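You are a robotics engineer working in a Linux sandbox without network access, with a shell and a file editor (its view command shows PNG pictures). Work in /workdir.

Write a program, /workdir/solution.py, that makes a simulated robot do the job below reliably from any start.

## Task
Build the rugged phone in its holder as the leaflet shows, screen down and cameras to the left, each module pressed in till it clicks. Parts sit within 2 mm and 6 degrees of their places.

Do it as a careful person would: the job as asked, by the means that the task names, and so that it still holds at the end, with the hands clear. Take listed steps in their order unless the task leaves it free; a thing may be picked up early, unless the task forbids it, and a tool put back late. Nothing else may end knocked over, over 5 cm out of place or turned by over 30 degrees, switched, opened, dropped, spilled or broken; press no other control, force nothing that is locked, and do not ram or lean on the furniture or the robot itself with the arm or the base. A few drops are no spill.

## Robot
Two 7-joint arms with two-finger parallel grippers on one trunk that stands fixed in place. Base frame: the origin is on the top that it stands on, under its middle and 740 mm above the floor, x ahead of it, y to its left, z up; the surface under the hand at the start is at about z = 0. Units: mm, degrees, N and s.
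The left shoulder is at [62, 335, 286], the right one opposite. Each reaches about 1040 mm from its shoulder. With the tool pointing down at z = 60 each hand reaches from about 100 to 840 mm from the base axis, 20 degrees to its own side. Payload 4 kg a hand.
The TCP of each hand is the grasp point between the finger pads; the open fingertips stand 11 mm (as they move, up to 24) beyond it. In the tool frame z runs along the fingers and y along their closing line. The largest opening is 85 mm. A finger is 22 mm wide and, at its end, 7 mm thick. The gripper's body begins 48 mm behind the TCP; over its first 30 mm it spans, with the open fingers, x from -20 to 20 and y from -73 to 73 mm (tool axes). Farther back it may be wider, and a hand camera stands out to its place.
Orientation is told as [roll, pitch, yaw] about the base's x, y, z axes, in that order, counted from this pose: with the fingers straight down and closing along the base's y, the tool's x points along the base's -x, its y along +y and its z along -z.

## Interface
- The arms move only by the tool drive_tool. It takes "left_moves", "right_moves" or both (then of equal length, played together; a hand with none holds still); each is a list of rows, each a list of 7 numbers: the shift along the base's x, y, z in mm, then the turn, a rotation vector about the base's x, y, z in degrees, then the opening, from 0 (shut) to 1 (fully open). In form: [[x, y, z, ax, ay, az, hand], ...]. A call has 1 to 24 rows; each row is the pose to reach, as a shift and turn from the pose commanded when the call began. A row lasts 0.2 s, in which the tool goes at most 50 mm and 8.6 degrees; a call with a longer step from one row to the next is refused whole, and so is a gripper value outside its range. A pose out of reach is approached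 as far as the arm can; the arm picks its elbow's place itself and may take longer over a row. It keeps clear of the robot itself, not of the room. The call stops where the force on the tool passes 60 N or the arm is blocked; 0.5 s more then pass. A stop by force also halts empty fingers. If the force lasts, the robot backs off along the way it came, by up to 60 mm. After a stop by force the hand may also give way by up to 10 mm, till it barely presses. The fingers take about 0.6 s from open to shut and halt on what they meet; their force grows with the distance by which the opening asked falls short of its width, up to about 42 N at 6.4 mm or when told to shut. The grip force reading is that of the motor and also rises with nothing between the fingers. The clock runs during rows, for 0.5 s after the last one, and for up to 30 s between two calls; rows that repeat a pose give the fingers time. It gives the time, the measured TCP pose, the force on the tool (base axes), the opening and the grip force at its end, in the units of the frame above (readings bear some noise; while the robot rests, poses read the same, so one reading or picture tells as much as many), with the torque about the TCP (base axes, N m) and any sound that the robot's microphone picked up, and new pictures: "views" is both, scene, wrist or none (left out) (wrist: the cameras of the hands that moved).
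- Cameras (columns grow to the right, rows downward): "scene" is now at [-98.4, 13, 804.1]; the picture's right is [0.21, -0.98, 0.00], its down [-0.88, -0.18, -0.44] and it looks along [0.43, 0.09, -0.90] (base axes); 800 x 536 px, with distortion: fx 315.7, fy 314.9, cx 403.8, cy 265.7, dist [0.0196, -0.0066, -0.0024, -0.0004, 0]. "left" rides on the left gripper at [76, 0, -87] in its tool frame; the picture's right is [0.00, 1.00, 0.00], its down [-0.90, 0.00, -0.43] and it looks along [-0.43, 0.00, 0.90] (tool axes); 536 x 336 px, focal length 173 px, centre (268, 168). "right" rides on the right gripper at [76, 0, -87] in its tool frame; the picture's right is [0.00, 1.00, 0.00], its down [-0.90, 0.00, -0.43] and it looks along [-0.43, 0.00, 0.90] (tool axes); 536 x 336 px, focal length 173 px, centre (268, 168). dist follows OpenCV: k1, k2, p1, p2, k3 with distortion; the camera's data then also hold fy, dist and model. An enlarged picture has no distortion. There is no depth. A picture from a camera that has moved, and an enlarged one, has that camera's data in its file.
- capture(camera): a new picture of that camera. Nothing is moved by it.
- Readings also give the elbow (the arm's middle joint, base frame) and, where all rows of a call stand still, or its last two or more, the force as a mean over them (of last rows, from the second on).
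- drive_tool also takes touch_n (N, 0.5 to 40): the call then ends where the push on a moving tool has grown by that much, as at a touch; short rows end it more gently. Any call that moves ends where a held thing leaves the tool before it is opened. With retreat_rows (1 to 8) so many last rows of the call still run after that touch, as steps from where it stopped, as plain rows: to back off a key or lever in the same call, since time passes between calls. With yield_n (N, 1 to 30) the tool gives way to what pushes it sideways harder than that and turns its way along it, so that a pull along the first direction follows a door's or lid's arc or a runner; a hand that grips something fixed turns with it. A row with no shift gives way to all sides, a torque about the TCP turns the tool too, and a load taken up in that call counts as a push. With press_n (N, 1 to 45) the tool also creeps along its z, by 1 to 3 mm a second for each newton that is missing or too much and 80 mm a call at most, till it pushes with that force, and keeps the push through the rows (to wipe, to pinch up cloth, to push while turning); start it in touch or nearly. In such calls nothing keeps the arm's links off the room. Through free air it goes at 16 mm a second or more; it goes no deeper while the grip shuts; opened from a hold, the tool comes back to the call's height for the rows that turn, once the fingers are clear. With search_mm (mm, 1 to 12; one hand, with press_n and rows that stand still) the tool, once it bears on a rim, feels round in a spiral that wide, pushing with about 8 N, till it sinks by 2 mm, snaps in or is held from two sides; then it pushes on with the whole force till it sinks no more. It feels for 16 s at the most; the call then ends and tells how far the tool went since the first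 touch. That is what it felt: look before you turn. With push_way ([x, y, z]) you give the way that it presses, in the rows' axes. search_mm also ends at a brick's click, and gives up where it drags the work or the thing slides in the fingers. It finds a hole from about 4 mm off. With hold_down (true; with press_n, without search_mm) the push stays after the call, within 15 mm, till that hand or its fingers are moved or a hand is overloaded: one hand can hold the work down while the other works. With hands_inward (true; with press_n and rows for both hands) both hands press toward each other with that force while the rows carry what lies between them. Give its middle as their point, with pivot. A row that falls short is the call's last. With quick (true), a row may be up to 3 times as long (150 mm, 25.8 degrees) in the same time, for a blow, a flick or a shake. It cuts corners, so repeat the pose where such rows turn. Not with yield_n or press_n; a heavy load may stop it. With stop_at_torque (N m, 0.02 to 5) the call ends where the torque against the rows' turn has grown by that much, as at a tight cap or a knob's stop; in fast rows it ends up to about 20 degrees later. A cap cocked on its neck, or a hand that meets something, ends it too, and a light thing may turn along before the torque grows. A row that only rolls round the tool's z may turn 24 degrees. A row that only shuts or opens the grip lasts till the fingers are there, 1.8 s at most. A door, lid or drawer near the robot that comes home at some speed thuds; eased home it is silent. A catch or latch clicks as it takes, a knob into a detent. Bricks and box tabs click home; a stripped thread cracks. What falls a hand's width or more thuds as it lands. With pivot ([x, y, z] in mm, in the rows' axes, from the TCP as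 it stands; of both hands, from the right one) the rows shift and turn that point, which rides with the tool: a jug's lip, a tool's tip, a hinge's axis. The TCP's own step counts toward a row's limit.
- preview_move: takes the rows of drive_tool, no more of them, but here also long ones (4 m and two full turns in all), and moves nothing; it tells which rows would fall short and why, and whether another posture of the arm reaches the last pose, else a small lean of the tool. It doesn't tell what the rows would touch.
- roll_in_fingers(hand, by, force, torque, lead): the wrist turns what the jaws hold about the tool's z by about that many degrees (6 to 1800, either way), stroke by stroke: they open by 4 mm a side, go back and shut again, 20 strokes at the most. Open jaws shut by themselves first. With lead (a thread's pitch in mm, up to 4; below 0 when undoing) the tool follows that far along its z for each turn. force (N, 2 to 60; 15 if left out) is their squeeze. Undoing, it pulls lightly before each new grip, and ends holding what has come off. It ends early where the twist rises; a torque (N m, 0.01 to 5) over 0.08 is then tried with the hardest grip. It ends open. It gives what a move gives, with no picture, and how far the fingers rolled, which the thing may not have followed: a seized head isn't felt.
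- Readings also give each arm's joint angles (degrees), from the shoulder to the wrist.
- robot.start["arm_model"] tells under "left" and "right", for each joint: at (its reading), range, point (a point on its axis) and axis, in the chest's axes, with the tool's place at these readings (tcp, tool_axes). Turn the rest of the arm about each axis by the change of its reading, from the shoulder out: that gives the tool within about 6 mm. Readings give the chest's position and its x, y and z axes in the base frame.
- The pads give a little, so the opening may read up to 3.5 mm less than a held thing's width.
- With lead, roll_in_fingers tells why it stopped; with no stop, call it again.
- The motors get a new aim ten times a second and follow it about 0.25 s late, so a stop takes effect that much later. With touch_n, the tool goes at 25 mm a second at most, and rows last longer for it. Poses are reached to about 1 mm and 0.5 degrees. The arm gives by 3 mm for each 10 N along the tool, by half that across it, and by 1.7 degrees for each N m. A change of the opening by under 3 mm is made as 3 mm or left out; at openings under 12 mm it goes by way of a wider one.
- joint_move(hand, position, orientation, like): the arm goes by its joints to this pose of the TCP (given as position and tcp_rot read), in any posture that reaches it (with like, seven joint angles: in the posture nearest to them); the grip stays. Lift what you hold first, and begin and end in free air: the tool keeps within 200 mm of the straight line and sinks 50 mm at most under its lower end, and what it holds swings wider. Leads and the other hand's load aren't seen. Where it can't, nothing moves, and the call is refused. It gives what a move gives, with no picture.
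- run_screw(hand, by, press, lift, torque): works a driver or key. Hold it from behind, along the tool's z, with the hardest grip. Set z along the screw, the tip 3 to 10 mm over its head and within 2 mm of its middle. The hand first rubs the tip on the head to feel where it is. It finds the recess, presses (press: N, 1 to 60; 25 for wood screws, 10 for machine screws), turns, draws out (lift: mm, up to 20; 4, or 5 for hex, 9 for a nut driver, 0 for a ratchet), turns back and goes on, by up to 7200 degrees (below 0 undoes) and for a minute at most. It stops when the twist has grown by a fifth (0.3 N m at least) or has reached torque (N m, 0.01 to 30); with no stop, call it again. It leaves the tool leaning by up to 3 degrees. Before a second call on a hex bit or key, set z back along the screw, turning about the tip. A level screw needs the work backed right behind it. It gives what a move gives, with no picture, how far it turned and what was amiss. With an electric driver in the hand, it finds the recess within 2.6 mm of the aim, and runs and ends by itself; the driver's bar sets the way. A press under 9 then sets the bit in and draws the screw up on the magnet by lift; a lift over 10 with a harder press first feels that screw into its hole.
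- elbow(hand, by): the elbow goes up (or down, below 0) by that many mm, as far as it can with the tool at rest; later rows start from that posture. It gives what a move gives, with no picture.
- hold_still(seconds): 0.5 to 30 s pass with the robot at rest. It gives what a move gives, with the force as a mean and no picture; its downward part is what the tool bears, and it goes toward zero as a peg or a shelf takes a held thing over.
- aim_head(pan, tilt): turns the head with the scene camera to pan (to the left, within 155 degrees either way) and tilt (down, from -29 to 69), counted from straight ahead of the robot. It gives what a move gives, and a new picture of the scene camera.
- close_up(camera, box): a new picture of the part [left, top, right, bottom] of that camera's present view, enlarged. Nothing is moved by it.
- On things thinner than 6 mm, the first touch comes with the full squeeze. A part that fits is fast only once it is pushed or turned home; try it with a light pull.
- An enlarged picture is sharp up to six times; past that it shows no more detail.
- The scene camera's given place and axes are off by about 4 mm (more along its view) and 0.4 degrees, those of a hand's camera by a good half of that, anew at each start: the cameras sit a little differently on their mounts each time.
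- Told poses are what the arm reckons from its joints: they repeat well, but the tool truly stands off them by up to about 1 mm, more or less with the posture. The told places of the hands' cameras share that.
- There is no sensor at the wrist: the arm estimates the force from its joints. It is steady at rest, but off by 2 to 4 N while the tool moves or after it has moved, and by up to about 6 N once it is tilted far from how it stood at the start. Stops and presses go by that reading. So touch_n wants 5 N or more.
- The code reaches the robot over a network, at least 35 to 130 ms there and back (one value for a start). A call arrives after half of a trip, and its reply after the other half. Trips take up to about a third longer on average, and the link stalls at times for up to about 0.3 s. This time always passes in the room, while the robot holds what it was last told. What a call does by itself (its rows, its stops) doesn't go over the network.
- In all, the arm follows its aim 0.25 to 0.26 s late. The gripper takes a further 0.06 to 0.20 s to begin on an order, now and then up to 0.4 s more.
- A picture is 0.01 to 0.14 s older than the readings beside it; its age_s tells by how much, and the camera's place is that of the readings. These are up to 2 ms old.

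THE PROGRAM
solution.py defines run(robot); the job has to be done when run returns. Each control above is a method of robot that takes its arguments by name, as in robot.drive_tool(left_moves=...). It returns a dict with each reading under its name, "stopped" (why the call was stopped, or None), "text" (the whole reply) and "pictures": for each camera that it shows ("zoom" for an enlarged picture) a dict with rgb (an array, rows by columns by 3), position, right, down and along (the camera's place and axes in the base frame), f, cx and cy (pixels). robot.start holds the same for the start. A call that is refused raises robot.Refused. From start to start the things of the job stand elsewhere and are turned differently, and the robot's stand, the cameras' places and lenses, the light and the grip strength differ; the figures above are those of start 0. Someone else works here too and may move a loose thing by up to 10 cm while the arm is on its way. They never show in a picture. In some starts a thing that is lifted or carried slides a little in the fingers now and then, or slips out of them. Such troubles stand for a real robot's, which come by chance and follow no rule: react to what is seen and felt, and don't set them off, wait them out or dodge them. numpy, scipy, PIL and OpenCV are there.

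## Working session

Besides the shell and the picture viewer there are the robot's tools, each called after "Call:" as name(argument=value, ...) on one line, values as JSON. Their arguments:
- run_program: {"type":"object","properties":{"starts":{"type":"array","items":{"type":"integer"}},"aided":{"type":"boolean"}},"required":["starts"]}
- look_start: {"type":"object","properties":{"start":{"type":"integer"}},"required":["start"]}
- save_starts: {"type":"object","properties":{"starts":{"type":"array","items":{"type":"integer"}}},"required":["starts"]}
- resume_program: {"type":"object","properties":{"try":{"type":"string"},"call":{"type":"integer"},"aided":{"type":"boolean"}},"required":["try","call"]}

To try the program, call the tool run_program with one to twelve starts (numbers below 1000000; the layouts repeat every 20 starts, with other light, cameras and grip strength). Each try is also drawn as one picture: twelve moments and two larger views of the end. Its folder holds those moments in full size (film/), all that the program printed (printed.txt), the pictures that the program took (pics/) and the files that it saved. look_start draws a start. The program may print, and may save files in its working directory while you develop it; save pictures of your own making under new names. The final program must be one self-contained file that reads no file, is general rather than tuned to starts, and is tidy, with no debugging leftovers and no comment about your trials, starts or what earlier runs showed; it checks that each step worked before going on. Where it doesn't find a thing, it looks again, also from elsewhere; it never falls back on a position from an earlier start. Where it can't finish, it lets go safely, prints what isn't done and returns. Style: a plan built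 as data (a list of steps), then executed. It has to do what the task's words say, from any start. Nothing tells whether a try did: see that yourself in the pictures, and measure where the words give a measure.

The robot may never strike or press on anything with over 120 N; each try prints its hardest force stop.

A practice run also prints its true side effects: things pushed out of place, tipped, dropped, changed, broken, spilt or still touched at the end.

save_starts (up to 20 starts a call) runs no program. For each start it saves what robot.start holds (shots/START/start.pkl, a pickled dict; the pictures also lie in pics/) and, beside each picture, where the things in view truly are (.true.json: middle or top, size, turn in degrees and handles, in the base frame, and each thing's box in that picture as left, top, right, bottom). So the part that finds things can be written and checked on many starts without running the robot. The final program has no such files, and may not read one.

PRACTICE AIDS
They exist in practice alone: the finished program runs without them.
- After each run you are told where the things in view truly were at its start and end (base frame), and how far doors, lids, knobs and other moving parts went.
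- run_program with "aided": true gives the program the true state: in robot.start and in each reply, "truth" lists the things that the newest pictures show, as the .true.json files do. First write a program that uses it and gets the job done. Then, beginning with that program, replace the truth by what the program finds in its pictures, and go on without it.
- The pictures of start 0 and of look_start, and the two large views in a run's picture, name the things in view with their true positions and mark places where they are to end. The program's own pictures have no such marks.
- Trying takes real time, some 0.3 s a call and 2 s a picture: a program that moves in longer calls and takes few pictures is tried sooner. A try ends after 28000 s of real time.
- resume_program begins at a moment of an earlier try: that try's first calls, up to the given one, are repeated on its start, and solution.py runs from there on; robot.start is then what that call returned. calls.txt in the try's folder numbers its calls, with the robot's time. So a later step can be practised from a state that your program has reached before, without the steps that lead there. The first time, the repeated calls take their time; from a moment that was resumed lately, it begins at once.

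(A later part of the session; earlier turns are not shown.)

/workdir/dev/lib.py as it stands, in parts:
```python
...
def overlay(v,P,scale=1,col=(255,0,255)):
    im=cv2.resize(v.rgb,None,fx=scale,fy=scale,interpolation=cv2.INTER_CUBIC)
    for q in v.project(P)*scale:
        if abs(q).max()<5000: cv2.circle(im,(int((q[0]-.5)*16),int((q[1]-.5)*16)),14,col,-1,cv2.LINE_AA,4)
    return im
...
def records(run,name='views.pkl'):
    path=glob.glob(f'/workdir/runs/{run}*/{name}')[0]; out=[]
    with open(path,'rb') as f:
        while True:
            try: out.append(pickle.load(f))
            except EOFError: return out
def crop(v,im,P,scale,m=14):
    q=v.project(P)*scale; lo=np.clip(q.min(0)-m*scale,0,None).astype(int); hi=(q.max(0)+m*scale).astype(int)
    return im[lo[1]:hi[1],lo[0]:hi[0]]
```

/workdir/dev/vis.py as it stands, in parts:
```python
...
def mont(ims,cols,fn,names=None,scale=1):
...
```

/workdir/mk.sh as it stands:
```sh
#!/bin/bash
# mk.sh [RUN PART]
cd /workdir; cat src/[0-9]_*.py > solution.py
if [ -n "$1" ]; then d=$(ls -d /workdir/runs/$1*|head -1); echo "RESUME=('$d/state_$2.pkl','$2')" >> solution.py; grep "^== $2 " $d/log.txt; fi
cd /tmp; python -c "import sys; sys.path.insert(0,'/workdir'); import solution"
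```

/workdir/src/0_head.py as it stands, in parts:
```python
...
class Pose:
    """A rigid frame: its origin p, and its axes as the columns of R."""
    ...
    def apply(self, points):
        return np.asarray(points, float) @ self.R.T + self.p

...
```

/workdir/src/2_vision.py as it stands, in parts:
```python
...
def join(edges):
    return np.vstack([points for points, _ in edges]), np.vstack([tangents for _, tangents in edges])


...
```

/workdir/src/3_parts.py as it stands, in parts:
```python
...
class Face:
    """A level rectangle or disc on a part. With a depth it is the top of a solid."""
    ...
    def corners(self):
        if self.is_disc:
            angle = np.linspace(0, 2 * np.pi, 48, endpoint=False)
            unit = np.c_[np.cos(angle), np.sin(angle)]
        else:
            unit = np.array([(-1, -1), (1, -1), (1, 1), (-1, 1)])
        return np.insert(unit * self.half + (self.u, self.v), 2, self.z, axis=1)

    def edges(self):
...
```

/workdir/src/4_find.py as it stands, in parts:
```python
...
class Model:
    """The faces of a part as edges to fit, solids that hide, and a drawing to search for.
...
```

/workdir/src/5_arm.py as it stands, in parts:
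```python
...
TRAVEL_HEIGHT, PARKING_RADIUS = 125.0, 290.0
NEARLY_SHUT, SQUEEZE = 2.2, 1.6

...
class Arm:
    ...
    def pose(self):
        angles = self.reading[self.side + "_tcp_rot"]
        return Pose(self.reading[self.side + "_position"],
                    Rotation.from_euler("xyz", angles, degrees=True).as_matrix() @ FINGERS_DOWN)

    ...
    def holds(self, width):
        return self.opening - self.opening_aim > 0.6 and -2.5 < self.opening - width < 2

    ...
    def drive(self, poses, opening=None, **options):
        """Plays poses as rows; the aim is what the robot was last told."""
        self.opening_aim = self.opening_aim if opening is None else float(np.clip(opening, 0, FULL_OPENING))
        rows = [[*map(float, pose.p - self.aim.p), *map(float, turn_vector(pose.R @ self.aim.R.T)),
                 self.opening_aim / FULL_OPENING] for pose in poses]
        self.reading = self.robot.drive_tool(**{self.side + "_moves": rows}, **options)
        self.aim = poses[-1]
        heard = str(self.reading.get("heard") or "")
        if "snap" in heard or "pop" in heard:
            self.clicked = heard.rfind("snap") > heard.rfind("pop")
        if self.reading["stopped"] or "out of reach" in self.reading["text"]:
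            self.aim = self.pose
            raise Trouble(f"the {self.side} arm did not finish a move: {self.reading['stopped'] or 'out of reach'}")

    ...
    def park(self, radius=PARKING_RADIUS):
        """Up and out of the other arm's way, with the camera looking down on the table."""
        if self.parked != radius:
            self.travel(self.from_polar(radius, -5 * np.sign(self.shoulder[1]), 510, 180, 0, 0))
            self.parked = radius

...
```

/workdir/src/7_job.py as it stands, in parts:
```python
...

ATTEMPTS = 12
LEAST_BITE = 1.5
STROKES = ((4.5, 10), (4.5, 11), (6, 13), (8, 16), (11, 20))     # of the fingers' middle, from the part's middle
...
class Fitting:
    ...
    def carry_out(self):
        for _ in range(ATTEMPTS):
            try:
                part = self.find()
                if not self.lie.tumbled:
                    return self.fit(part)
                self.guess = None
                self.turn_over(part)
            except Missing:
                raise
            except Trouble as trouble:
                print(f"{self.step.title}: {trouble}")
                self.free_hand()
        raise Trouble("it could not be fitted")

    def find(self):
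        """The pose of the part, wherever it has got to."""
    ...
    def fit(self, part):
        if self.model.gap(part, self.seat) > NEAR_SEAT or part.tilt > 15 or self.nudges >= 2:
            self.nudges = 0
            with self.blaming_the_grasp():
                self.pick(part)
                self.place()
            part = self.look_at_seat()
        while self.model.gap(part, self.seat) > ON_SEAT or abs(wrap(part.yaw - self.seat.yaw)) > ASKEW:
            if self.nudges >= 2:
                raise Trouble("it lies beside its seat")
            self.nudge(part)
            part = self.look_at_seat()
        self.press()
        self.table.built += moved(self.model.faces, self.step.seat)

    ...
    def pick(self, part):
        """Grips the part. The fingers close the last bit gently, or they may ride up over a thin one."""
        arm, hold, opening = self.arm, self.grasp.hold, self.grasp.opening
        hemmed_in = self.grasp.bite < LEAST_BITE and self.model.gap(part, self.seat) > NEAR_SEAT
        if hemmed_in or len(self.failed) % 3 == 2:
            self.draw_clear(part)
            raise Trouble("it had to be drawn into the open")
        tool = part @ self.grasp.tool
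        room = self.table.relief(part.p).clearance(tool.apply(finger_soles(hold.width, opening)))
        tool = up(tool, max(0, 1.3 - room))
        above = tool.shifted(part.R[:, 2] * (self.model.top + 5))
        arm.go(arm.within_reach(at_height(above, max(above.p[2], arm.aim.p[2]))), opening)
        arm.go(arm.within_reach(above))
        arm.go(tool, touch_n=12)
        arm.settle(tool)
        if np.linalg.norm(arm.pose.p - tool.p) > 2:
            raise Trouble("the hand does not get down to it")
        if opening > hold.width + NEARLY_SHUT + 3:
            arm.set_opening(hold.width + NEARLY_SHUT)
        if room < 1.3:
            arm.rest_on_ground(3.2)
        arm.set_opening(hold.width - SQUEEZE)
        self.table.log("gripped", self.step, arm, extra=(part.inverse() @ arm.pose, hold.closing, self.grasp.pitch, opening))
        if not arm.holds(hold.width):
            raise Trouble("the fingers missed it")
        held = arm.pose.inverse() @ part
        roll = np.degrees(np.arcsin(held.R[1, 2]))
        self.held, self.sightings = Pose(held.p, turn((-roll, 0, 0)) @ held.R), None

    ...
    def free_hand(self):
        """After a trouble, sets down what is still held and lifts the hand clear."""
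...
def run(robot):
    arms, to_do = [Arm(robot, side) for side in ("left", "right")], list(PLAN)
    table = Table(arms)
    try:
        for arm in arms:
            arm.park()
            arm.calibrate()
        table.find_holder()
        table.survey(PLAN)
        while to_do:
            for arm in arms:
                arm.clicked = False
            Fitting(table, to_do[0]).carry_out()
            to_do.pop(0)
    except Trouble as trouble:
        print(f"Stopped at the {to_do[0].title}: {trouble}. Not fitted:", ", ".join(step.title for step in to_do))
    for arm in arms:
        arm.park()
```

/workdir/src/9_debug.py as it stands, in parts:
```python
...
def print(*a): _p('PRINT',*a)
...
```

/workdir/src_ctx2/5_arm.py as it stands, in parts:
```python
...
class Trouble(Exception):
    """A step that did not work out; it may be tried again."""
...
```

Call:
run_program(starts=[48,46])

```text
start 48: the program ran to its end; ended at 1796 s after 1251 calls; force stops 0; side effects: none; picture: runs/037_start48/film.png
truly, at the start (base frame, mm): screen frame middle [214.0, -9.0, 16.0], turned -104.0 degrees; earpiece middle [364.0, 289.0, 16.0], turned -123.0 degrees; antenna block middle [397.0, 216.0, 16.0], turned -123.0 degrees; main board middle [286.0, -206.0, 16.0], turned -66.0 degrees; charge board middle [420.0, 262.0, 16.0], turned -111.0 degrees; loudspeaker middle [240.0, 176.0, 16.0], turned -114.0 degrees; copper shield middle [375.0, 169.0, 15.0], turned -118.0 degrees; card module middle [263.0, 223.0, 15.0], turned -110.0 degrees; large camera middle [341.0, 242.0, 17.0], turned -117.0 degrees; medium camera middle [308.0, 316.0, 16.0], turned -123.0 degrees; small camera middle [352.0, 122.0, 16.0], turned -115.0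 degrees; phone cell middle [209.0, -239.0, 17.0], turned -68.0 degrees; charging coil middle [235.0, -311.0, 14.0], turned -65.0 degrees; red power link middle [316.0, 190.0, 17.0], turned -116.0 degrees; orange bridge ribbon middle [319.0, -305.0, 17.0], turned -69.0 degrees; green back cover middle [486.0, -42.0, 7.0], turned -98.0 degrees
truly, at the end (base frame, mm): screen frame middle [373.0, -20.0, 23.0], turned -90.0 degrees; earpiece middle [373.0, 47.0, 27.0], turned -92.0 degrees; antenna block middle [391.0, 47.0, 27.0], turned -90.0 degrees; main board middle [373.0, 15.0, 27.0], turned -90.0 degrees; charge board middle [386.0, -79.0, 27.0], turned -90.0 degrees; loudspeaker middle [360.0, -79.0, 27.0], turned -91.0 degrees; copper shield middle [390.0, 11.0, 27.0], turned -90.0 degrees; card module middle [356.0, 11.0, 27.0], turned -90.0 degrees; large camera middle [345.0, 242.0, 17.0], turned -116.0 degrees; medium camera middle [373.0, 31.0, 29.0], turned -90.0 degrees; small camera middle [389.0, 31.0, 29.0], turned -89.0 degrees; phone cell middle [209.0, -239.0, 17.0], turned -68.0 degrees; charging coil middle [235.0, -311.0, 14.0], turned -65.0 degrees; red power link middle [316.0, 190.0, 17.0], turned -116.0 degrees; orange bridge ribbon middle [319.0, -305.0, 17.0], turned -69.0 degrees; green back cover middle [486.0, -42.0, 7.0], turned -98.0 degrees

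start 46: the program ran to its end; ended at 1826 s after 1233 calls; force stops 0; side effects: none; picture: runs/037_start46/film.png
truly, at the start (base frame, mm): screen frame middle [209.0, -41.0, 16.0], turned -108.0 degrees; earpiece middle [245.0, 315.0, 16.0], turned -73.0 degrees; antenna block middle [323.0, 293.0, 16.0], turned -73.0 degrees; main board middle [363.0, -236.0, 16.0], turned -85.0 degrees; charge board middle [302.0, 340.0, 16.0], turned -61.0 degrees; loudspeaker middle [253.0, 147.0, 16.0], turned -64.0 degrees; copper shield middle [345.0, 246.0, 15.0], turned -68.0 degrees; card module middle [232.0, 194.0, 15.0], turned -60.0 degrees; large camera middle [267.0, 267.0, 17.0], turned -67.0 degrees; medium camera middle [189.0, 289.0, 16.0], turned -73.0 degrees; phone cell middle [279.0, -242.0, 17.0], turned -87.0 degrees; charging coil middle [280.0, -318.0, 14.0], turned -84.0 degrees; red power link middle [291.0, 215.0, 17.0], turned -66.0 degrees; orange bridge ribbon middle [362.0, -340.0, 17.0], turned -88.0 degrees; green back cover middle [462.0, 15.0, 7.0], turned -83.0 degrees; camera window middle [298.0, -379.0, 15.0], turned -82.0 degrees
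truly, at the end (base frame, mm): screen frame middle [373.0, -20.0, 23.0], turned -90.0 degrees; vibration coin motor middle [355.0, 47.0, 26.0], turned -75.0 degrees; earpiece middle [373.0, 47.0, 27.0], turned -90.0 degrees; antenna block middle [391.0, 47.0, 27.0], turned -90.0 degrees; main board middle [373.0, 15.0, 27.0], turned -90.0 degrees; charge board middle [386.0, -79.0, 27.0], turned -91.0 degrees; loudspeaker middle [360.0, -79.0, 27.0], turned -90.0 degrees; copper shield middle [390.0, 11.0, 28.0], turned -90.0 degrees; card module middle [356.0, 11.0, 28.0], turned -90.0 degrees; large camera middle [267.0, 267.0, 17.0], turned -67.0 degrees; medium camera middle [373.0, 31.0, 29.0], turned -90.0 degrees; small camera middle [389.0, 31.0, 29.0], turned -90.0 degrees; phone cell middle [279.0, -242.0, 17.0], turned -87.0 degrees; charging coil middle [280.0, -318.0, 14.0], turned -84.0 degrees; red power link middle [291.0, 215.0, 17.0], turned -66.0 degrees; orange bridge ribbon middle [362.0, -340.0, 17.0], turned -88.0 degrees
```

```bash
cd /workdir && for d in runs/037*; do grep TRIAL $d/log.txt | awk '{k=$2" "$3; s=""; for(i=6;i<=NF;i++){t=$i; sub(/^[0-9.]*:/,"",t); s=s" "t}; if(k!=last) printf "\n%s", k; printf " [%s]%s",$5,s; last=k}'; echo; done; python dev/ev.py 037
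```

```text
frame left [1.6] 36 37 36 37 [2.3] 16 17 18 19 [3] 17 17 17 17 [4] 18 19 18 18
antenna left [1.6] 30 28 30 30 [2.3] 29 31 30 30 [3] 30 30 29 30 [4] 30 30 31 31
earpiece right [1.6] 28 29 29 28 [2.3] 29 30 29 30 [3] 29 30 29 29 [4] 31 31 30 30
motor right [1.6] 26 25 24 24 [2.3] 24 24 25 24 [3] 27 28 27 27 [4] 26 27 28 28
board right [1.6] 17 17 17 17 [2.3] 18 17 17 17 [3] 17 18 17 17 [4] 18 18 18 18
speaker right [1.6] 17 17 17 17 [2.3] 17 17 16 17 [3] 17 17 17 17 [4] 18 18 18 18
charge right [1.6] 19 17 18 17 [2.3] 18 17 18 17 [3] 19 17 18 18 [4] 18 18 19 18
card right [1.6] 18 18 18 18 [2.3] 18 18 18 18 [3] 18 18 18 18 [4] 18 18 18 19
shield left [1.6] 18 18 18 18 [2.3] 18 19 19 18 [3] 18 18 18 19 [4] 18 18 18 19
small left [1.6] 25 26 26 26 [2.3] 26 25 26 25 [3] 25 25 26 26 [4] 27 28 27 28
medium right [1.6] 18 21 22 21 [2.3] 18 18 18 18 [3] 19 18 18 18 [4] 20 20 20 20

frame right [1.6] STOP 4 -> 47 17 48 17 [2.3] 17 18 17 17 [3] 18 19 18 18 [4] 19 20 19 20
antenna left [1.6] 37 38 37 37 [2.3] 38 37 38 38 [3] 38 40 38 38 [4] 41 41 41 41
earpiece left [1.6] 38 38 38 38 [2.3] 38 38 37 38 [3] 38 39 38 38 [4] 41 41 41 41
motor right [1.6] 34 32 33 34 [2.3] 33 32 34 33 [3] 36 37 38 37 [4] 37 37 38 38
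board left [1.6] 18 18 18 7 [2.3] 18 18 18 18 [3] 18 18 18 18 [4] 19 19 19 20
speaker right [1.6] 18 18 18 18 [2.3] 17 17 18 18 [3] 18 18 18 18 [4] 19 19 19 19
charge left [1.6] 18 18 18 18 [2.3] 18 18 18 18 [3] 18 18 18 18 [4] 19 19 19 19
card right [1.6] 19 19 18 20 [2.3] 18 18 19 19 [3] 14 14 19 14 [4] 22 22 22 22
shield left [1.6] 19 19 19 18 [2.3] 19 18 19 19 [3] 15 20 19 15 [4] 22 23 22 22
small left [1.6] 32 34 34 32 [2.3] 35 36 34 35 [3] 35 34 35 35 [4] 32 34 33 34
medium right [1.6] 23 22 23 23 [2.3] 25 25 24 24 [3] 24 25 24 25 [4] 20 27 20 27
## 037_start46 11 steps END real 1344
   medium : STOP:enough.
## 037_start48 11 steps END real 1335
   frame : L0 z13 .86 grip press
   medium : STOP:enough.
```

```bash
cd /workdir && python - <<'E'
def rep(a,b):
    global s
    assert s.count(a)==1,(s.count(a),a); s=s.replace(a,b)
p='src/5_arm.py'; s=open(p).read()
rep('NEARLY_SHUT, SQUEEZE = 2.2, 1.6','NEARLY_SHUT, SQUEEZE = 2.2, 3.5')
rep('self.opening - self.opening_aim > 0.6 and -2.5 < self.opening - width < 2','self.opening - self.opening_aim > 1.2 and abs(self.opening - width) < 2')
rep('''        self.reading = self.robot.drive_tool(**{self.side + "_moves": rows}, **options)
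''','''        try:
            self.reading = self.robot.drive_tool(**{self.side + "_moves": rows}, **options)
        except self.robot.Refused as refusal:
            raise Trouble(f"the {self.side} arm refused a move: {refusal}") from refusal
''')
open(p,'w').write(s)
p='src/7_job.py'; s=open(p).read()
rep('''            try:
                part = self.find()
''','''            try:
                self.free_hand()
                part = self.find()
''')
rep('''                print(f"{self.step.title}: {trouble}")
                self.free_hand()
        raise Trouble("it could not be fitted")''','''                print(f"{self.step.title}: {trouble}")
        self.free_hand()
        raise Trouble("it could not be fitted")''')
rep('ATTEMPTS = 12\n','ATTEMPTS, NUDGES = 14, 3\n')
s=s.replace('self.nudges >= 2','self.nudges >= NUDGES')
rep('''        if hemmed_in or len(self.failed) % 3 == 2:
''','''        hard_to_take = len(self.failed) % 3 == 2 and part is not self.table.stands.get(self.step.part)
        if hemmed_in or hard_to_take:
''')
rep('''    for arm in arms:
        arm.park()

''' if False else '''", ".join(step.title for step in to_do))
    for arm in arms:
        arm.park()
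''','''", ".join(step.title for step in to_do))
    for arm in arms:
        with suppress(Trouble):
            arm.park()
''')
open(p,'w').write(s)
E
./mk.sh; rm -f runs/0[012]*/views.pkl runs/0[012]*/scans.pkl runs/0[01]*/state_*.pkl; du -sh runs
```

```text
2.4G	runs
```

Call:
run_program(starts=[52,53,54,55,56,57,58,59,60,61,62,63])

```text
start 52: the program ran to its end; ended at 1210 s after 839 calls; force stops 0; side effects: none; picture: runs/038_start52/film.png
truly, at the start (base frame, mm): screen frame middle [184.0, 129.0, 16.0], turned -117.0 degrees; vibration coin motor middle [254.0, 420.0, 15.0], turned -77.0 degrees; earpiece middle [298.0, 488.0, 16.0], turned -80.0 degrees; antenna block middle [373.0, 457.0, 16.0], turned -79.0 degrees; main board middle [240.0, -42.0, 16.0], turned -87.0 degrees; charge board middle [357.0, 507.0, 16.0], turned -68.0 degrees; loudspeaker middle [286.0, 321.0, 16.0], turned -71.0 degrees; copper shield middle [388.0, 408.0, 15.0], turned -74.0 degrees; card module middle [270.0, 370.0, 15.0], turned -67.0 degrees; large camera middle [314.0, 439.0, 17.0], turned -74.0 degrees; small camera middle [404.0, 358.0, 16.0], turned -72.0 degrees; phone cell middle [156.0, -46.0, 17.0], turned -88.0 degrees; charging coil middle [156.0, -122.0, 14.0], turned -85.0 degrees; red power link middle [331.0, 383.0, 17.0], turned -73.0 degrees; orange bridge ribbon middle [237.0, -146.0, 17.0], turned -89.0 degrees; green back cover middle [416.0, 126.0, 7.0], turned -92.0 degrees
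truly, at the end (base frame, mm): screen frame middle [323.0, 130.0, 23.0], turned -90.0 degrees; antenna block middle [341.0, 197.0, 27.0], turned -90.0 degrees; charge board middle [336.0, 71.0, 27.0], turned -90.0 degrees; copper shield middle [340.0, 161.0, 28.0], turned -90.0 degrees; small camera middle [339.0, 181.0, 29.0], turned -96.0 degrees; red power link middle [309.0, 140.0, 29.0], turned -90.0 degrees; green back cover middle [323.0, 130.0, 31.0], turned -90.0 degrees; camera window middle [324.0, 181.0, 38.0], turned -90.0 degrees; fingerprint reader middle [323.0, 154.0, 38.0], turned -74.0 degrees; orange finger grip middle [323.0, 102.0, 38.0], turned -90.0 degrees

start 53: the program ran to its end; ended at 1284 s after 886 calls; force stops 0; side effects: none; picture: runs/038_start53/film.png
truly, at the start (base frame, mm): screen frame middle [236.0, -35.0, 16.0], turned -80.0 degrees; earpiece middle [269.0, 315.0, 16.0], turned -73.0 degrees; main board middle [328.0, -262.0, 16.0], turned -127.0 degrees; charge board middle [326.0, 340.0, 16.0], turned -62.0 degrees; loudspeaker middle [276.0, 147.0, 16.0], turned -64.0 degrees; copper shield middle [368.0, 245.0, 15.0], turned -68.0 degrees; card module middle [255.0, 194.0, 15.0], turned -61.0 degrees; large camera middle [291.0, 267.0, 17.0], turned -67.0 degrees; medium camera middle [213.0, 289.0, 16.0], turned -73.0 degrees; small camera middle [390.0, 198.0, 16.0], turned -66.0 degrees; phone cell middle [262.0, -211.0, 17.0], turned -129.0 degrees; charging coil middle [212.0, -268.0, 14.0], turned -126.0 degrees; red power link middle [314.0, 214.0, 17.0], turned -66.0 degrees; orange bridge ribbon middle [258.0, -339.0, 17.0], turned -130.0 degrees; green back cover middle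 [467.0, -46.0, 7.0], turned -80.0 degrees; camera window middle [185.0, -326.0, 15.0], turned -124.0 degrees
truly, at the end (base frame, mm): screen frame middle [373.0, -20.0, 23.0], turned -90.0 degrees; earpiece middle [373.0, 47.0, 27.0], turned -90.0 degrees; main board middle [373.0, 15.0, 27.0], turned -91.0 degrees; charge board middle [386.0, -79.0, 27.0], turned -90.0 degrees; loudspeaker middle [360.0, -79.0, 27.0], turned -90.0 degrees; copper shield middle [390.0, 11.0, 28.0], turned -90.0 degrees; card module middle [356.0, 12.0, 28.0], turned -90.0 degrees; large camera middle [357.0, 31.0, 29.0], turned -89.0 degrees; medium camera middle [374.0, 31.0, 29.0], turned -90.0 degrees; phone cell middle [373.0, -38.0, 28.0], turned -90.0 degrees; charging coil middle [363.0, -44.0, 32.0], turned -90.0 degrees; red power link middle [359.0, -10.0, 29.0], turned -90.0 degrees; orange bridge ribbon middle [385.0, -39.0, 29.0], turned -90.0 degrees; green back cover middle [373.0, -20.0, 31.0], turned -90.0 degrees; camera window middle [373.0, 31.0, 38.0], turned -90.0 degrees; fingerprint reader middle [373.0, 4.0, 38.0], turned -60.0 degrees

start 54: the program ran to its end; ended at 1245 s after 843 calls; force stops 0; side effects: none; picture: runs/038_start54/film.png
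truly, at the start (base frame, mm): screen frame middle [218.0, 171.0, 16.0], turned -53.0 degrees; vibration coin motor middle [234.0, 462.0, 15.0], turned -125.0 degrees; earpiece middle [314.0, 475.0, 16.0], turned -128.0 degrees; antenna block middle [341.0, 399.0, 16.0], turned -127.0 degrees; main board middle [302.0, -51.0, 16.0], turned -115.0 degrees; charge board middle [368.0, 444.0, 16.0], turned -116.0 degrees; loudspeaker middle [182.0, 372.0, 16.0], turned -119.0 degrees; copper shield middle [315.0, 354.0, 15.0], turned -122.0 degrees; card module middle [208.0, 417.0, 15.0], turned -115.0 degrees; large camera middle [288.0, 431.0, 17.0], turned -122.0 degrees; medium camera middle [261.0, 507.0, 16.0], turned -128.0 degrees; small camera middle [289.0, 309.0, 16.0], turned -120.0 degrees; phone cell middle [226.0, -14.0, 17.0], turned -117.0 degrees; charging coil middle [189.0, -81.0, 14.0], turned -114.0 degrees; red power link middle [258.0, 380.0, 17.0], turned -121.0 degrees; orange bridge ribbon middle [249.0, -141.0, 17.0], turned -118.0 degrees
truly, at the end (base frame, mm): screen frame middle [373.0, 180.0, 23.0], turned -90.0 degrees; earpiece middle [373.0, 248.0, 27.0], turned -90.0 degrees; main board middle [373.0, 216.0, 27.0], turned -89.0 degrees; charge board middle [386.0, 122.0, 27.0], turned -90.0 degrees; copper shield middle [390.0, 212.0, 27.0], turned -90.0 degrees; large camera middle [356.0, 231.0, 29.0], turned -90.0 degrees; medium camera middle [373.0, 231.0, 29.0], turned -90.0 degrees; small camera middle [389.0, 231.0, 29.0], turned -90.0 degrees; phone cell middle [373.0, 162.0, 28.0], turned -90.0 degrees; red power link middle [360.0, 191.0, 29.0], turned -90.0 degrees; green back cover middle [373.0, 180.0, 31.0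], turned -90.0 degrees; camera window middle [373.0, 231.0, 38.0], turned -90.0 degrees; fingerprint reader middle [373.0, 204.0, 38.0], turned -122.0 degrees; orange finger grip middle [373.0, 152.0, 38.0], turned -90.0 degrees

start 55: the program ran to its end; ended at 1216 s after 846 calls; force stops 0; side effects: none; picture: runs/038_start55/film.png
truly, at the start (base frame, mm): screen frame middle [256.0, 85.0, 16.0], turned -94.0 degrees; earpiece middle [425.0, 318.0, 16.0], turned -101.0 degrees; main board middle [400.0, -192.0, 16.0], turned -117.0 degrees; charge board middle [487.0, 313.0, 16.0], turned -90.0 degrees; loudspeaker middle [352.0, 167.0, 16.0], turned -93.0 degrees; copper shield middle [480.0, 209.0, 15.0], turned -96.0 degrees; card module middle [356.0, 218.0, 15.0], turned -89.0 degrees; large camera middle [422.0, 266.0, 17.0], turned -95.0 degrees; medium camera middle [364.0, 322.0, 16.0], turned -102.0 degrees; phone cell middle [326.0, -153.0, 17.0], turned -118.0 degrees; charging coil middle [287.0, -219.0, 14.0], turned -115.0 degrees; red power link middle [417.0, 208.0, 17.0], turned -95.0 degrees; orange bridge ribbon middle [345.0, -281.0, 17.0], turned -119.0 degrees; green back cover middle [473.0, 10.0, 7.0], turned -103.0 degrees; camera window middle [271.0, -280.0, 15.0], turned -113.0 degrees; fingerprint reader middle [414.0, 162.0, 15.0], turned -100.0 degrees
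truly, at the end (base frame, mm): screen frame middle [373.0, 30.0, 23.0], turned -90.0 degrees; earpiece middle [373.0, 97.0, 27.0], turned -90.0 degrees; main board middle [373.0, 65.0, 27.0], turned -90.0 degrees; charge board middle [386.0, -29.0, 27.0], turned -90.0 degrees; loudspeaker middle [360.0, -29.0, 27.0], turned -90.0 degrees; copper shield middle [390.0, 61.0, 28.0], turned -90.0 degrees; card module middle [356.0, 61.0, 28.0], turned -90.0 degrees; large camera middle [356.0, 81.0, 29.0], turned -90.0 degrees; medium camera middle [373.0, 81.0, 29.0], turned -89.0 degrees; phone cell middle [373.0, 12.0, 28.0], turned -90.0 degrees; red power link middle [359.0, 40.0, 29.0], turned -90.0 degrees; orange bridge ribbon middle [385.0, 11.0, 29.0], turned -90.0 degrees; green back cover middle [373.0, 30.0, 31.0], turned -90.0 degrees; camera window middle [373.0, 81.0, 38.0], turned -90.0 degrees; fingerprint reader middle [373.0, 54.0, 38.0], turned -96.0 degrees; orange finger grip middle [373.0, 2.0, 38.0], turned -90.0 degrees

start 56: the program ran to its end; ended at 1286 s after 860 calls; force stops 0; side effects: none; picture: runs/038_start56/film.png
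truly, at the start (base frame, mm): screen frame middle [206.0, 9.0, 16.0], turned -91.0 degrees; vibration coin motor middle [350.0, 377.0, 15.0], turned -133.0 degrees; earpiece middle [430.0, 379.0, 16.0], turned -135.0 degrees; antenna block middle [447.0, 300.0, 16.0], turned -135.0 degrees; main board middle [403.0, -193.0, 16.0], turned -109.0 degrees; charge board middle [479.0, 341.0, 16.0], turned -124.0 degrees; loudspeaker middle [285.0, 295.0, 16.0], turned -127.0 degrees; copper shield middle [415.0, 259.0, 15.0], turned -130.0 degrees; card module middle [317.0, 336.0, 15.0], turned -123.0 degrees; large camera middle [398.0, 338.0, 17.0], turned -129.0 degrees; medium camera middle [382.0, 418.0, 16.0], turned -136.0 degrees; small camera middle [383.0, 218.0, 16.0], turned -128.0 degrees; phone cell middle [324.0, -165.0, 17.0], turned -110.0 degrees; charging coil middle [294.0, -235.0, 14.0], turned -107.0 degrees; red power link middle [363.0, 293.0, 17.0], turned -128.0 degrees; orange bridge ribbon middle [361.0, -288.0, 17.0], turned -111.0 degrees
truly, at the end (base frame, mm): screen frame middle [373.0, 30.0, 23.0], turned -90.0 degrees; vibration coin motor middle [355.0, 97.0, 26.0], turned -132.0 degrees; earpiece middle [373.0, 97.0, 27.0], turned -90.0 degrees; antenna block middle [391.0, 97.0, 27.0], turned -90.0 degrees; main board middle [373.0, 65.0, 27.0], turned -90.0 degrees; charge board middle [386.0, -29.0, 27.0], turned -90.0 degrees; loudspeaker middle [360.0, -29.0, 27.0], turned -90.0 degrees; copper shield middle [390.0, 61.0, 28.0], turned -91.0 degrees; card module middle [356.0, 61.0, 28.0], turned -90.0 degrees; large camera middle [356.0, 81.0, 29.0], turned -89.0 degrees; medium camera middle [373.0, 81.0, 29.0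], turned -179.0 degrees; small camera middle [389.0, 81.0, 29.0], turned -90.0 degrees; phone cell middle [373.0, 12.0, 28.0], turned -90.0 degrees; charging coil middle [363.0, 6.0, 32.0], turned -90.0 degrees; red power link middle [359.0, 40.0, 29.0], turned -90.0 degrees; orange bridge ribbon middle [385.0, 11.0, 29.0], turned -90.0 degrees

start 57: the program ran to its end; ended at 1290 s after 870 calls; force stops 0; side effects: none; picture: runs/038_start57/film.png
truly, at the start (base frame, mm): screen frame middle [205.0, 151.0, 16.0], turned -83.0 degrees; vibration coin motor middle [206.0, 412.0, 15.0], turned -111.0 degrees; earpiece middle [279.0, 445.0, 16.0], turned -113.0 degrees; antenna block middle [325.0, 378.0, 16.0], turned -113.0 degrees; main board middle [303.0, -48.0, 16.0], turned -98.0 degrees; charge board middle [339.0, 428.0, 16.0], turned -102.0 degrees; loudspeaker middle [177.0, 312.0, 16.0], turned -105.0 degrees; copper shield middle [310.0, 328.0, 15.0], turned -108.0 degrees; card module middle [191.0, 362.0, 15.0], turned -101.0 degrees; large camera middle [265.0, 395.0, 17.0], turned -107.0 degrees; medium camera middle [220.0, 462.0, 16.0], turned -113.0 degrees; small camera middle [296.0, 278.0, 16.0], turned -106.0 degrees; phone cell middle [220.0, -34.0, 17.0], turned -100.0 degrees; charging coil middle [204.0, -109.0, 14.0], turned -97.0 degrees; red power link middle [249.0, 339.0, 17.0], turned -106.0 degrees; orange bridge ribbon middle [279.0, -149.0, 17.0], turned -101.0 degrees
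truly, at the end (base frame, mm): screen frame middle [373.0, 130.0, 23.0], turned -90.0 degrees; antenna block middle [391.0, 198.0, 27.0], turned -91.0 degrees; charge board middle [386.0, 72.0, 27.0], turned -90.0 degrees; copper shield middle [390.0, 161.0, 28.0], turned -90.0 degrees; small camera middle [390.0, 181.0, 29.0], turned -89.0 degrees; green back cover middle [373.0, 130.0, 31.0], turned -90.0 degrees; camera window middle [373.0, 181.0, 38.0], turned -90.0 degrees; fingerprint reader middle [373.0, 154.0, 38.0], turned -102.0 degrees; orange finger grip middle [373.0, 102.0, 38.0], turned -90.0 degrees

start 58: the program ran to its end; ended at 1204 s after 846 calls; force stops 0; side effects: none; picture: runs/038_start58/film.png
truly, at the start (base frame, mm): screen frame middle [212.0, 207.0, 16.0], turned -76.0 degrees; vibration coin motor middle [217.0, 467.0, 15.0], turned -109.0 degrees; earpiece middle [289.0, 502.0, 16.0], turned -111.0 degrees; antenna block middle [337.0, 437.0, 16.0], turned -111.0 degrees; main board middle [416.0, 31.0, 16.0], turned -91.0 degrees; charge board middle [350.0, 487.0, 16.0], turned -100.0 degrees; loudspeaker middle [192.0, 366.0, 16.0], turned -102.0 degrees; copper shield middle [325.0, 386.0, 15.0], turned -106.0 degrees; card module middle [204.0, 416.0, 15.0], turned -98.0 degrees; large camera middle [277.0, 452.0, 17.0], turned -105.0 degrees; medium camera middle [229.0, 517.0, 16.0], turned -111.0 degrees; small camera middle [312.0, 336.0, 16.0], turned -104.0 degrees; phone cell middle [333.0, 33.0, 17.0], turned -92.0 degrees; charging coil middle [327.0, -43.0, 14.0], turned -89.0 degrees; red power link middle [263.0, 395.0, 17.0], turned -104.0 degrees; orange bridge ribbon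 middle [406.0, -72.0, 17.0], turned -93.0 degrees
truly, at the end (base frame, mm): screen frame middle [373.0, 180.0, 23.0], turned -90.0 degrees; earpiece middle [373.0, 247.0, 27.0], turned -90.0 degrees; main board middle [373.0, 215.0, 27.0], turned -90.0 degrees; charge board middle [386.0, 121.0, 27.0], turned -90.0 degrees; copper shield middle [390.0, 212.0, 28.0], turned -90.0 degrees; large camera middle [356.0, 231.0, 29.0], turned -89.0 degrees; small camera middle [389.0, 231.0, 29.0], turned -90.0 degrees; phone cell middle [373.0, 162.0, 28.0], turned -90.0 degrees; red power link middle [359.0, 190.0, 29.0], turned -90.0 degrees; orange bridge ribbon middle [385.0, 162.0, 29.0], turned -90.0 degrees; green back cover middle [373.0, 180.0, 31.0], turned -90.0 degrees; camera window middle [373.0, 231.0, 38.0], turned -90.0 degrees; fingerprint reader middle [373.0, 204.0, 38.0], turned -108.0 degrees; orange finger grip middle [373.0, 152.0, 38.0], turned -90.0 degrees

start 59: the program ran to its end; ended at 1912 s after 1149 calls; force stops 0; side effects: none; picture: runs/038_start59/film.png
truly, at the start (base frame, mm): screen frame middle [234.0, 30.0, 16.0], turned -84.0 degrees; earpiece middle [302.0, 348.0, 16.0], turned -91.0 degrees; antenna block middle [369.0, 303.0, 16.0], turned -91.0 degrees; main board middle [272.0, -240.0, 16.0], turned -60.0 degrees; charge board middle [363.0, 355.0, 16.0], turned -80.0 degrees; loudspeaker middle [256.0, 186.0, 16.0], turned -83.0 degrees; copper shield middle [374.0, 251.0, 15.0], turned -86.0 degrees; card module middle [251.0, 238.0, 15.0], turned -79.0 degrees; large camera middle [307.0, 296.0, 17.0], turned -85.0 degrees; medium camera middle [240.0, 342.0, 16.0], turned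 -91.0 degrees; small camera middle [380.0, 199.0, 16.0], turned -84.0 degrees; phone cell middle [199.0, -281.0, 17.0], turned -61.0 degrees; charging coil middle [233.0, -349.0, 14.0], turned -58.0 degrees; red power link middle [313.0, 239.0, 17.0], turned -84.0 degrees; orange bridge ribbon middle [316.0, -334.0, 17.0], turned -62.0 degrees; green back cover middle [485.0, -42.0, 7.0], turned -97.0 degrees
truly, at the end (base frame, mm): screen frame middle [373.0, -20.0, 23.0], turned -90.0 degrees; earpiece middle [373.0, 47.0, 27.0], turned -90.0 degrees; antenna block middle [390.0, 47.0, 27.0], turned -90.0 degrees; main board middle [373.0, 15.0, 27.0], turned -90.0 degrees; charge board middle [386.0, -79.0, 27.0], turned -90.0 degrees; loudspeaker middle [360.0, -79.0, 27.0], turned -90.0 degrees; copper shield middle [390.0, 11.0, 28.0], turned -90.0 degrees; large camera middle [356.0, 31.0, 29.0], turned -88.0 degrees; small camera middle [389.0, 31.0, 29.0], turned -90.0 degrees; red power link middle [359.0, -10.0, 29.0], turned -90.0 degrees; orange bridge ribbon middle [385.0, -38.0, 29.0], turned -90.0 degrees; green back cover middle [373.0, -20.0, 31.0], turned -90.0 degrees; camera window middle [373.0, 31.0, 39.0], turned -89.0 degrees; fingerprint reader middle [373.0, 4.0, 38.0], turned -79.0 degrees; orange finger grip middle [373.0, -48.0, 38.0], turned -90.0 degrees

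start 60: the program ran to its end; ended at 1244 s after 830 calls; force stops 0; side effects: none; picture: runs/038_start60/film.png
truly, at the start (base frame, mm): screen frame middle [247.0, -41.0, 16.0], turned -91.0 degrees; earpiece middle [254.0, 281.0, 16.0], turned -111.0 degrees; antenna block middle [302.0, 216.0, 16.0], turned -111.0 degrees; main board middle [304.0, -188.0, 16.0], turned -88.0 degrees; charge board middle [314.0, 267.0, 16.0], turned -99.0 degrees; loudspeaker middle [157.0, 144.0, 16.0], turned -102.0 degrees; copper shield middle [290.0, 165.0, 15.0], turned -106.0 degrees; card module middle [169.0, 195.0, 15.0], turned -98.0 degrees; large camera middle [241.0, 231.0, 17.0], turned -105.0 degrees; medium camera middle [193.0, 296.0, 16.0], turned -111.0 degrees; small camera middle [277.0, 115.0, 16.0], turned -103.0 degrees; phone cell middle [220.0, -189.0, 17.0], turned -90.0 degrees; charging coil middle [218.0, -265.0, 14.0], turned -87.0 degrees; red power link middle [228.0, 174.0, 17.0], turned -104.0 degrees; orange bridge ribbon middle [298.0, -292.0, 17.0], turned -91.0 degrees; green back cover middle [460.0, -107.0, 7.0], turned -91.0 degrees
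truly, at the end (base frame, mm): screen frame middle [373.0, -20.0, 23.0], turned -90.0 degrees; antenna block middle [391.0, 47.0, 27.0], turned -90.0 degrees; main board middle [373.0, 15.0, 27.0], turned -90.0 degrees; charge board middle [386.0, -79.0, 27.0], turned -91.0 degrees; copper shield middle [390.0, 11.0, 28.0], turned -90.0 degrees; small camera middle [389.0, 31.0, 29.0], turned -90.0 degrees; orange bridge ribbon middle [385.0, -38.0, 29.0], turned -90.0 degrees; green back cover middle [373.0, -20.0, 31.0], turned -90.0 degrees; camera window middle [373.0, 31.0, 38.0], turned -90.0 degrees; fingerprint reader middle [373.0, 4.0, 38.0], turned -100.0 degrees; orange finger grip middle [373.0, -48.0, 38.0], turned -90.0 degrees

start 61: the program ran to its end; ended at 1149 s after 820 calls; force stops 0; side effects: none; picture: runs/038_start61/film.png
truly, at the start (base frame, mm): screen frame middle [240.0, 130.0, 16.0], turned -67.0 degrees; vibration coin motor middle [203.0, 481.0, 15.0], turned -106.0 degrees; earpiece middle [274.0, 520.0, 16.0], turned -108.0 degrees; antenna block middle [324.0, 457.0, 16.0], turned -108.0 degrees; main board middle [349.0, -25.0, 16.0], turned -95.0 degrees; charge board middle [334.0, 508.0, 16.0], turned -97.0 degrees; loudspeaker middle [183.0, 379.0, 16.0], turned -100.0 degrees; copper shield middle [314.0, 406.0, 15.0], turned -103.0 degrees; card module middle [193.0, 430.0, 15.0], turned -96.0 degrees; large camera middle [264.0, 469.0, 17.0], turned -102.0 degrees; medium camera middle [213.0, 532.0, 16.0], turned -109.0 degrees; small camera middle [304.0, 355.0, 16.0], turned -101.0 degrees; phone cell middle [265.0, -17.0, 17.0], turned -96.0 degrees; charging coil middle [254.0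, -92.0, 14.0], turned -93.0 degrees; red power link middle [252.0, 412.0, 17.0], turned -102.0 degrees; orange bridge ribbon middle [331.0, -128.0, 17.0], turned -97.0 degrees
truly, at the end (base frame, mm): screen frame middle [373.0, 180.0, 23.0], turned -90.0 degrees; vibration coin motor middle [355.0, 247.0, 26.0], turned -110.0 degrees; earpiece middle [373.0, 247.0, 27.0], turned -90.0 degrees; main board middle [373.0, 215.0, 27.0], turned -90.0 degrees; charge board middle [386.0, 121.0, 27.0], turned -91.0 degrees; copper shield middle [390.0, 211.0, 28.0], turned -89.0 degrees; card module middle [356.0, 211.0, 28.0], turned -90.0 degrees; large camera middle [356.0, 231.0, 29.0], turned -89.0 degrees; medium camera middle [373.0, 231.0, 29.0], turned -89.0 degrees; small camera middle [389.0, 231.0, 29.0], turned -91.0 degrees; red power link middle [359.0, 190.0, 29.0], turned -90.0 degrees; green back cover middle [373.0, 180.0, 31.0], turned -90.0 degrees; camera window middle [373.0, 231.0, 38.0], turned -90.0 degrees; fingerprint reader middle [373.0, 204.0, 38.0], turned -116.0 degrees; orange finger grip middle [373.0, 152.0, 38.0], turned -90.0 degrees

start 62: the program ran to its end; ended at 1154 s after 827 calls; force stops 0; side effects: none; picture: runs/038_start62/film.png
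truly, at the start (base frame, mm): screen frame middle [247.0, -31.0, 16.0], turned -104.0 degrees; earpiece middle [244.0, 287.0, 16.0], turned -79.0 degrees; main board middle [296.0, -245.0, 16.0], turned -88.0 degrees; charge board middle [303.0, 306.0, 16.0], turned -67.0 degrees; loudspeaker middle [234.0, 119.0, 16.0], turned -70.0 degrees; copper shield middle [336.0, 207.0, 15.0], turned -74.0 degrees; card module middle [218.0, 168.0, 15.0], turned -66.0 degrees; large camera middle [261.0, 237.0, 17.0], turned -73.0 degrees; medium camera middle [185.0, 267.0, 16.0], turned -79.0 degrees; small camera middle [352.0, 158.0, 16.0], turned -71.0 degrees; phone cell middle [212.0, -247.0, 17.0], turned -89.0 degrees; charging coil middle [210.0, -323.0, 14.0], turned -86.0 degrees; red power link middle [279.0, 182.0, 17.0], turned -72.0 degrees; orange bridge ribbon middle [291.0, -349.0, 17.0], turned -90.0 degrees; green back cover middle [475.0, -76.0, 7.0], turned -108.0 degrees; camera window middle [226.0, -385.0, 15.0], turned -84.0 degrees
truly, at the end (base frame, mm): screen frame middle [373.0, -20.0, 23.0], turned -90.0 degrees; small camera middle [389.0, 31.0, 29.0], turned -90.0 degrees; green back cover middle [373.0, -20.0, 31.0], turned -90.0 degrees; camera window middle [374.0, 31.0, 38.0], turned -90.0 degrees; fingerprint reader middle [373.0, 4.0, 38.0], turned -68.0 degrees; orange finger grip middle [373.0, -48.0, 38.0], turned -90.0 degrees

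start 63: the program ran to its end; ended at 688 s after 391 calls; force stops 0; side effects: none; picture: runs/038_start63/film.png
truly, at the start (base frame, mm): screen frame middle [186.0, 244.0, 16.0], turned -81.0 degrees; vibration coin motor middle [309.0, 474.0, 15.0], turned -86.0 degrees; earpiece middle [363.0, 535.0, 16.0], turned -89.0 degrees; main board middle [290.0, -32.0, 16.0], turned -118.0 degrees; charge board middle [424.0, 544.0, 16.0], turned -77.0 degrees; loudspeaker middle [324.0, 371.0, 16.0], turned -80.0 degrees; copper shield middle [439.0, 441.0, 15.0], turned -84.0 degrees; card module middle [317.0, 423.0, 15.0], turned -76.0 degrees; large camera middle [371.0, 483.0, 17.0], turned -83.0 degrees; medium camera middle [302.0, 526.0, 16.0], turned -89.0 degrees; phone cell middle [216.0, 9.0, 17.0], turned -120.0 degrees; charging coil middle [176.0, -55.0, 14.0], turned -117.0 degrees; red power link middle [379.0, 426.0, 17.0], turned -82.0 degrees; orange bridge ribbon middle [232.0, -119.0, 17.0], turned -121.0 degrees; green back cover middle [430.0, 211.0, 7.0], turned -96.0 degrees; camera window middle [158.0, -116.0, 15.0], turned -115.0 degrees
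truly, at the end (base frame, mm): screen frame middle [323.0, 180.0, 23.0], turned -90.0 degrees; vibration coin motor middle [305.0, 247.0, 26.0], turned -82.0 degrees; earpiece middle [323.0, 247.0, 27.0], turned -90.0 degrees; main board middle [323.0, 215.0, 27.0], turned -90.0 degrees; charge board middle [424.0, 544.0, 16.0], turned -77.0 degrees; loudspeaker middle [310.0, 121.0, 27.0], turned -90.0 degrees; copper shield middle [439.0, 441.0, 15.0], turned -84.0 degrees; card module middle [317.0, 423.0, 15.0], turned -76.0 degrees; large camera middle [371.0, 483.0, 17.0], turned -83.0 degrees; medium camera middle [302.0, 526.0, 16.0], turned -89.0 degrees; phone cell middle [216.0, 9.0, 17.0], turned -120.0 degrees; charging coil middle [176.0, -55.0, 14.0], turned -117.0 degrees; red power link middle [379.0, 426.0, 17.0], turned -82.0 degrees; orange bridge ribbon middle [232.0, -119.0, 17.0], turned -121.0 degrees; green back cover middle [430.0, 211.0, 7.0], turned -96.0 degrees; camera window middle [158.0, -116.0, 15.0], turned -115.0 degrees
```

```bash
cd /workdir && python dev/ev.py 038
```

```text
## 038_start52 20 steps END real 1273
## 038_start53 20 steps END real 1303
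   cell : !it did not click L0 z28 .64 snap
   window : SLIP L0 z5 .86 OK
## 038_start54 20 steps END real 1275
   cell : SLIP L0 z3 t6 .78 OK
## 038_start55 20 steps END real 1255
## 038_start56 20 steps END real 1286
   card : REFUSED joint_move L0 z13 .96 OK
   cell : !it did not click L0 z28 t3 .65 snap
## 038_start57 20 steps END real 1295
   card : ! finish a move: out of reach ! finish a move: out of reach L0 z13 .93 OK
## 038_start58 20 steps END real 1222
   speaker : ! finish a move: out of reach ! finish a move: out of reach ! finish a move: out of reach L0 z7 t25 .78 OK
## 038_start59 20 steps END real 1994
   charge : !it did not click L0 z24 .77 press !it did not click L0 z25 .77 snap
   large : SLIP L0 z6 .82 OK
   cell : ?n survey L0 z13 .76 OK
   grip : ?p survey L0 z11 t5 .81 OK
   window : SLIP ?n L2 z43 .30 ? ?n L1 z33 .46 ? L1 z5 t4 .45 ? ?n survey L1 z6 .30 ? L2 z43 .31 ? L2 z-11 t7 .14 ? L1 z5 .26 ? L2 z37 t3 .23 ? L1 z40 .23 ? L1 z36 t9 .48 ? L1 z34 .35 ? ?n survey ?n ?n ?n STOP:it is not to be seen.
## 038_start60 20 steps END real 1233
## 038_start61 20 steps END real 1211
## 038_start62 20 steps END real 1189
## 038_start63 7 steps END real 1171
   charge : ? survey L5 z15 .34 ? L4 z11 .24 ? REFUSED joint_move ! finish a move: out of reach L2 z31 .28 ? survey L5 z11 t5 .36 ? L5 z36 .23 ? ?n ! finish a move: out of reach STOP:it is not to be seen.
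```

```bash
cd /workdir && python dev/ev.py 038_start63 charge | head -8 | cut -c1-150; grep "^survey" runs/038_start63/log.txt | cut -c1-60;  grep -o "'charge': ([^)]*)" runs/038_start63/log.txt; python dev/ev.py 038_start59 window | head -14 | cut -c1-170; python dev/ev.py 038_start52 small | cut -c1-150; cd dev; python - <<'E'
from lib import *
ims=[];names=[]
for run,part,tag,k in (('038_start63','charge','second',0),('038_start59','window','first',1),('038_start52','small','seated',0)):
    R=[r for r in records(run) if r['part']==part and r['tag']==tag][k]
    m=Model([Face(*f) for f in R['faces']],360,R.get('edges')); pose=Pose(R['p'],R['R'])
    for v in map(unpack2,R['views']):
        im=overlay(v,pose.apply(m.edges[0]),2)
        if part!='window': im=crop(v,im,m.corners(pose),2,40)
        s=340/max(im.shape[:2])
        ims.append(cv2.resize(im,None,fx=s,fy=s,interpolation=cv2.INTER_AREA)); names.append('%s %.2f'%(part,R['support']))
mont(ims,4,'../pics/a.png',names)
E
```

```text
## 038_start63 7 steps END real 1171
charge call 250 real 559
383 charge phone l (323.6 179.1 20.55 y-89.8 t0.5) s=0.80  
396 charge first l (424.2 544.2 13.00 y-78.0 t0.0) s=0.45  
398 charge second l (426.8 544.8 11.68 y-77.4 t4.6) s=0.33 5 
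PRINT charge board: what lies there is something else
455 charge first l (424.0 544.2 13.00 y-78.0 t0.0) s=0.45  
458 charge second l (426.7 544.8 15.20 y-76.8 t2.9) s=0.34 5 
survey 294 phone [325.32 178.72 20.00 | t180.0] 2 20 {'frame
survey 633 phone [323.54 179.24 20.00 | 0.0 0.0 -89.8] 2 14 
survey 950 phone [323.54 179.24 20.00 | 0.0 0.0 -89.8] 2 14 
'charge': (425, 543, -78)
'charge': (425, 543, -78)
'charge': (425, 543, -78)
## 038_start59 20 steps END real 1994
window call 899 real 1392
1382 window phone r (372.0 -20.7 21.00 y-89.6 t0.6) s=0.82  
1401 window first r (274.4 -396.0 13.00 y-55.1 t0.0) s=0.87  
1402 window second r (274.0 -395.7 13.85 y-55.8 t0.8) s=0.91 0 
1417 window gripped r  [0.06 1.67 25.20 | t3.9] u 4 28 w17.9 g20 F[0 1 0]
1430 window in hand r (371.8 30.7 48.12 y-89.4 t0.9) s=0.95 [-0.03 -0.36 -0.00 | 0.7 0.0 0.2] 
STOPPED 1435.4 drive_tool [carry_out, fit, place, settle, drive] stopped in row 3 (right hand): the held thing left the tool; the comma [array([375.,  30.,  66.])]
PRINT camera window: the right arm did not finish a move: stopped in row 3 (right hand): the held thing left the tool; the commanded pose is now the measured one
HITS 7 [(2, 441, 97, 26, 60, 0, 0.6), (1, 300, -34, 13, 61, 0, 0.51), (1, 438, 103, 2, 61, 0, 0.49), (0, 370, 28, 26, 91, 0, 0.46)]
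1472 window first r (436.5 92.6 2.00 y-125.0 t0.0) s=0.21  
PRINT camera window: it is not where it was seen
1485 window first l (294.0 -49.6 26.00 y-118.7 t0.0) s=0.52  
1487 window second l (292.0 -58.5 43.06 y60.0 t2.2) s=0.30 2 
## 038_start52 20 steps END real 1273
small call 397 real 779
621 small phone r (322.7 130.3 20.28 y-89.9 t0.6) s=0.77  
629 small first r (404.1 357.9 13.00 y-71.7 t0.0) s=0.69  
631 small second r (403.9 358.3 14.02 y-72.0 t0.8) s=0.90 0 
639 small gripped r  [0.03 -4.93 26.70 | t24.0] u 24 19 w8.8 g28 F[1 0 0]
645 small in hand r (338.2 181.9 39.54 y-89.8 t0.8) s=0.81 [0.06 -0.09 0.02 | 0.7 0.0 0.0] 
654 small down r  [-0.20 -0.11 -0.36 | 0.2 0.1 -0.1] 3.91 w8.8 g28 F[-1  0 -2]
654 small in hand r (338.1 181.8 30.28 y-89.9 t0.5) s=0.75 [0.01 -0.09 -0.02 | -0.6 -0.1 -0.2] 
658 small seated r (339.1 181.0 27.00 y-91.6 t1.0) s=0.82 [0.32 0.46 1.00 | -0.6 -0.7 -1.7] 
small press [-0.4 -0.3] 0.1:3snap 0.2:7 
```

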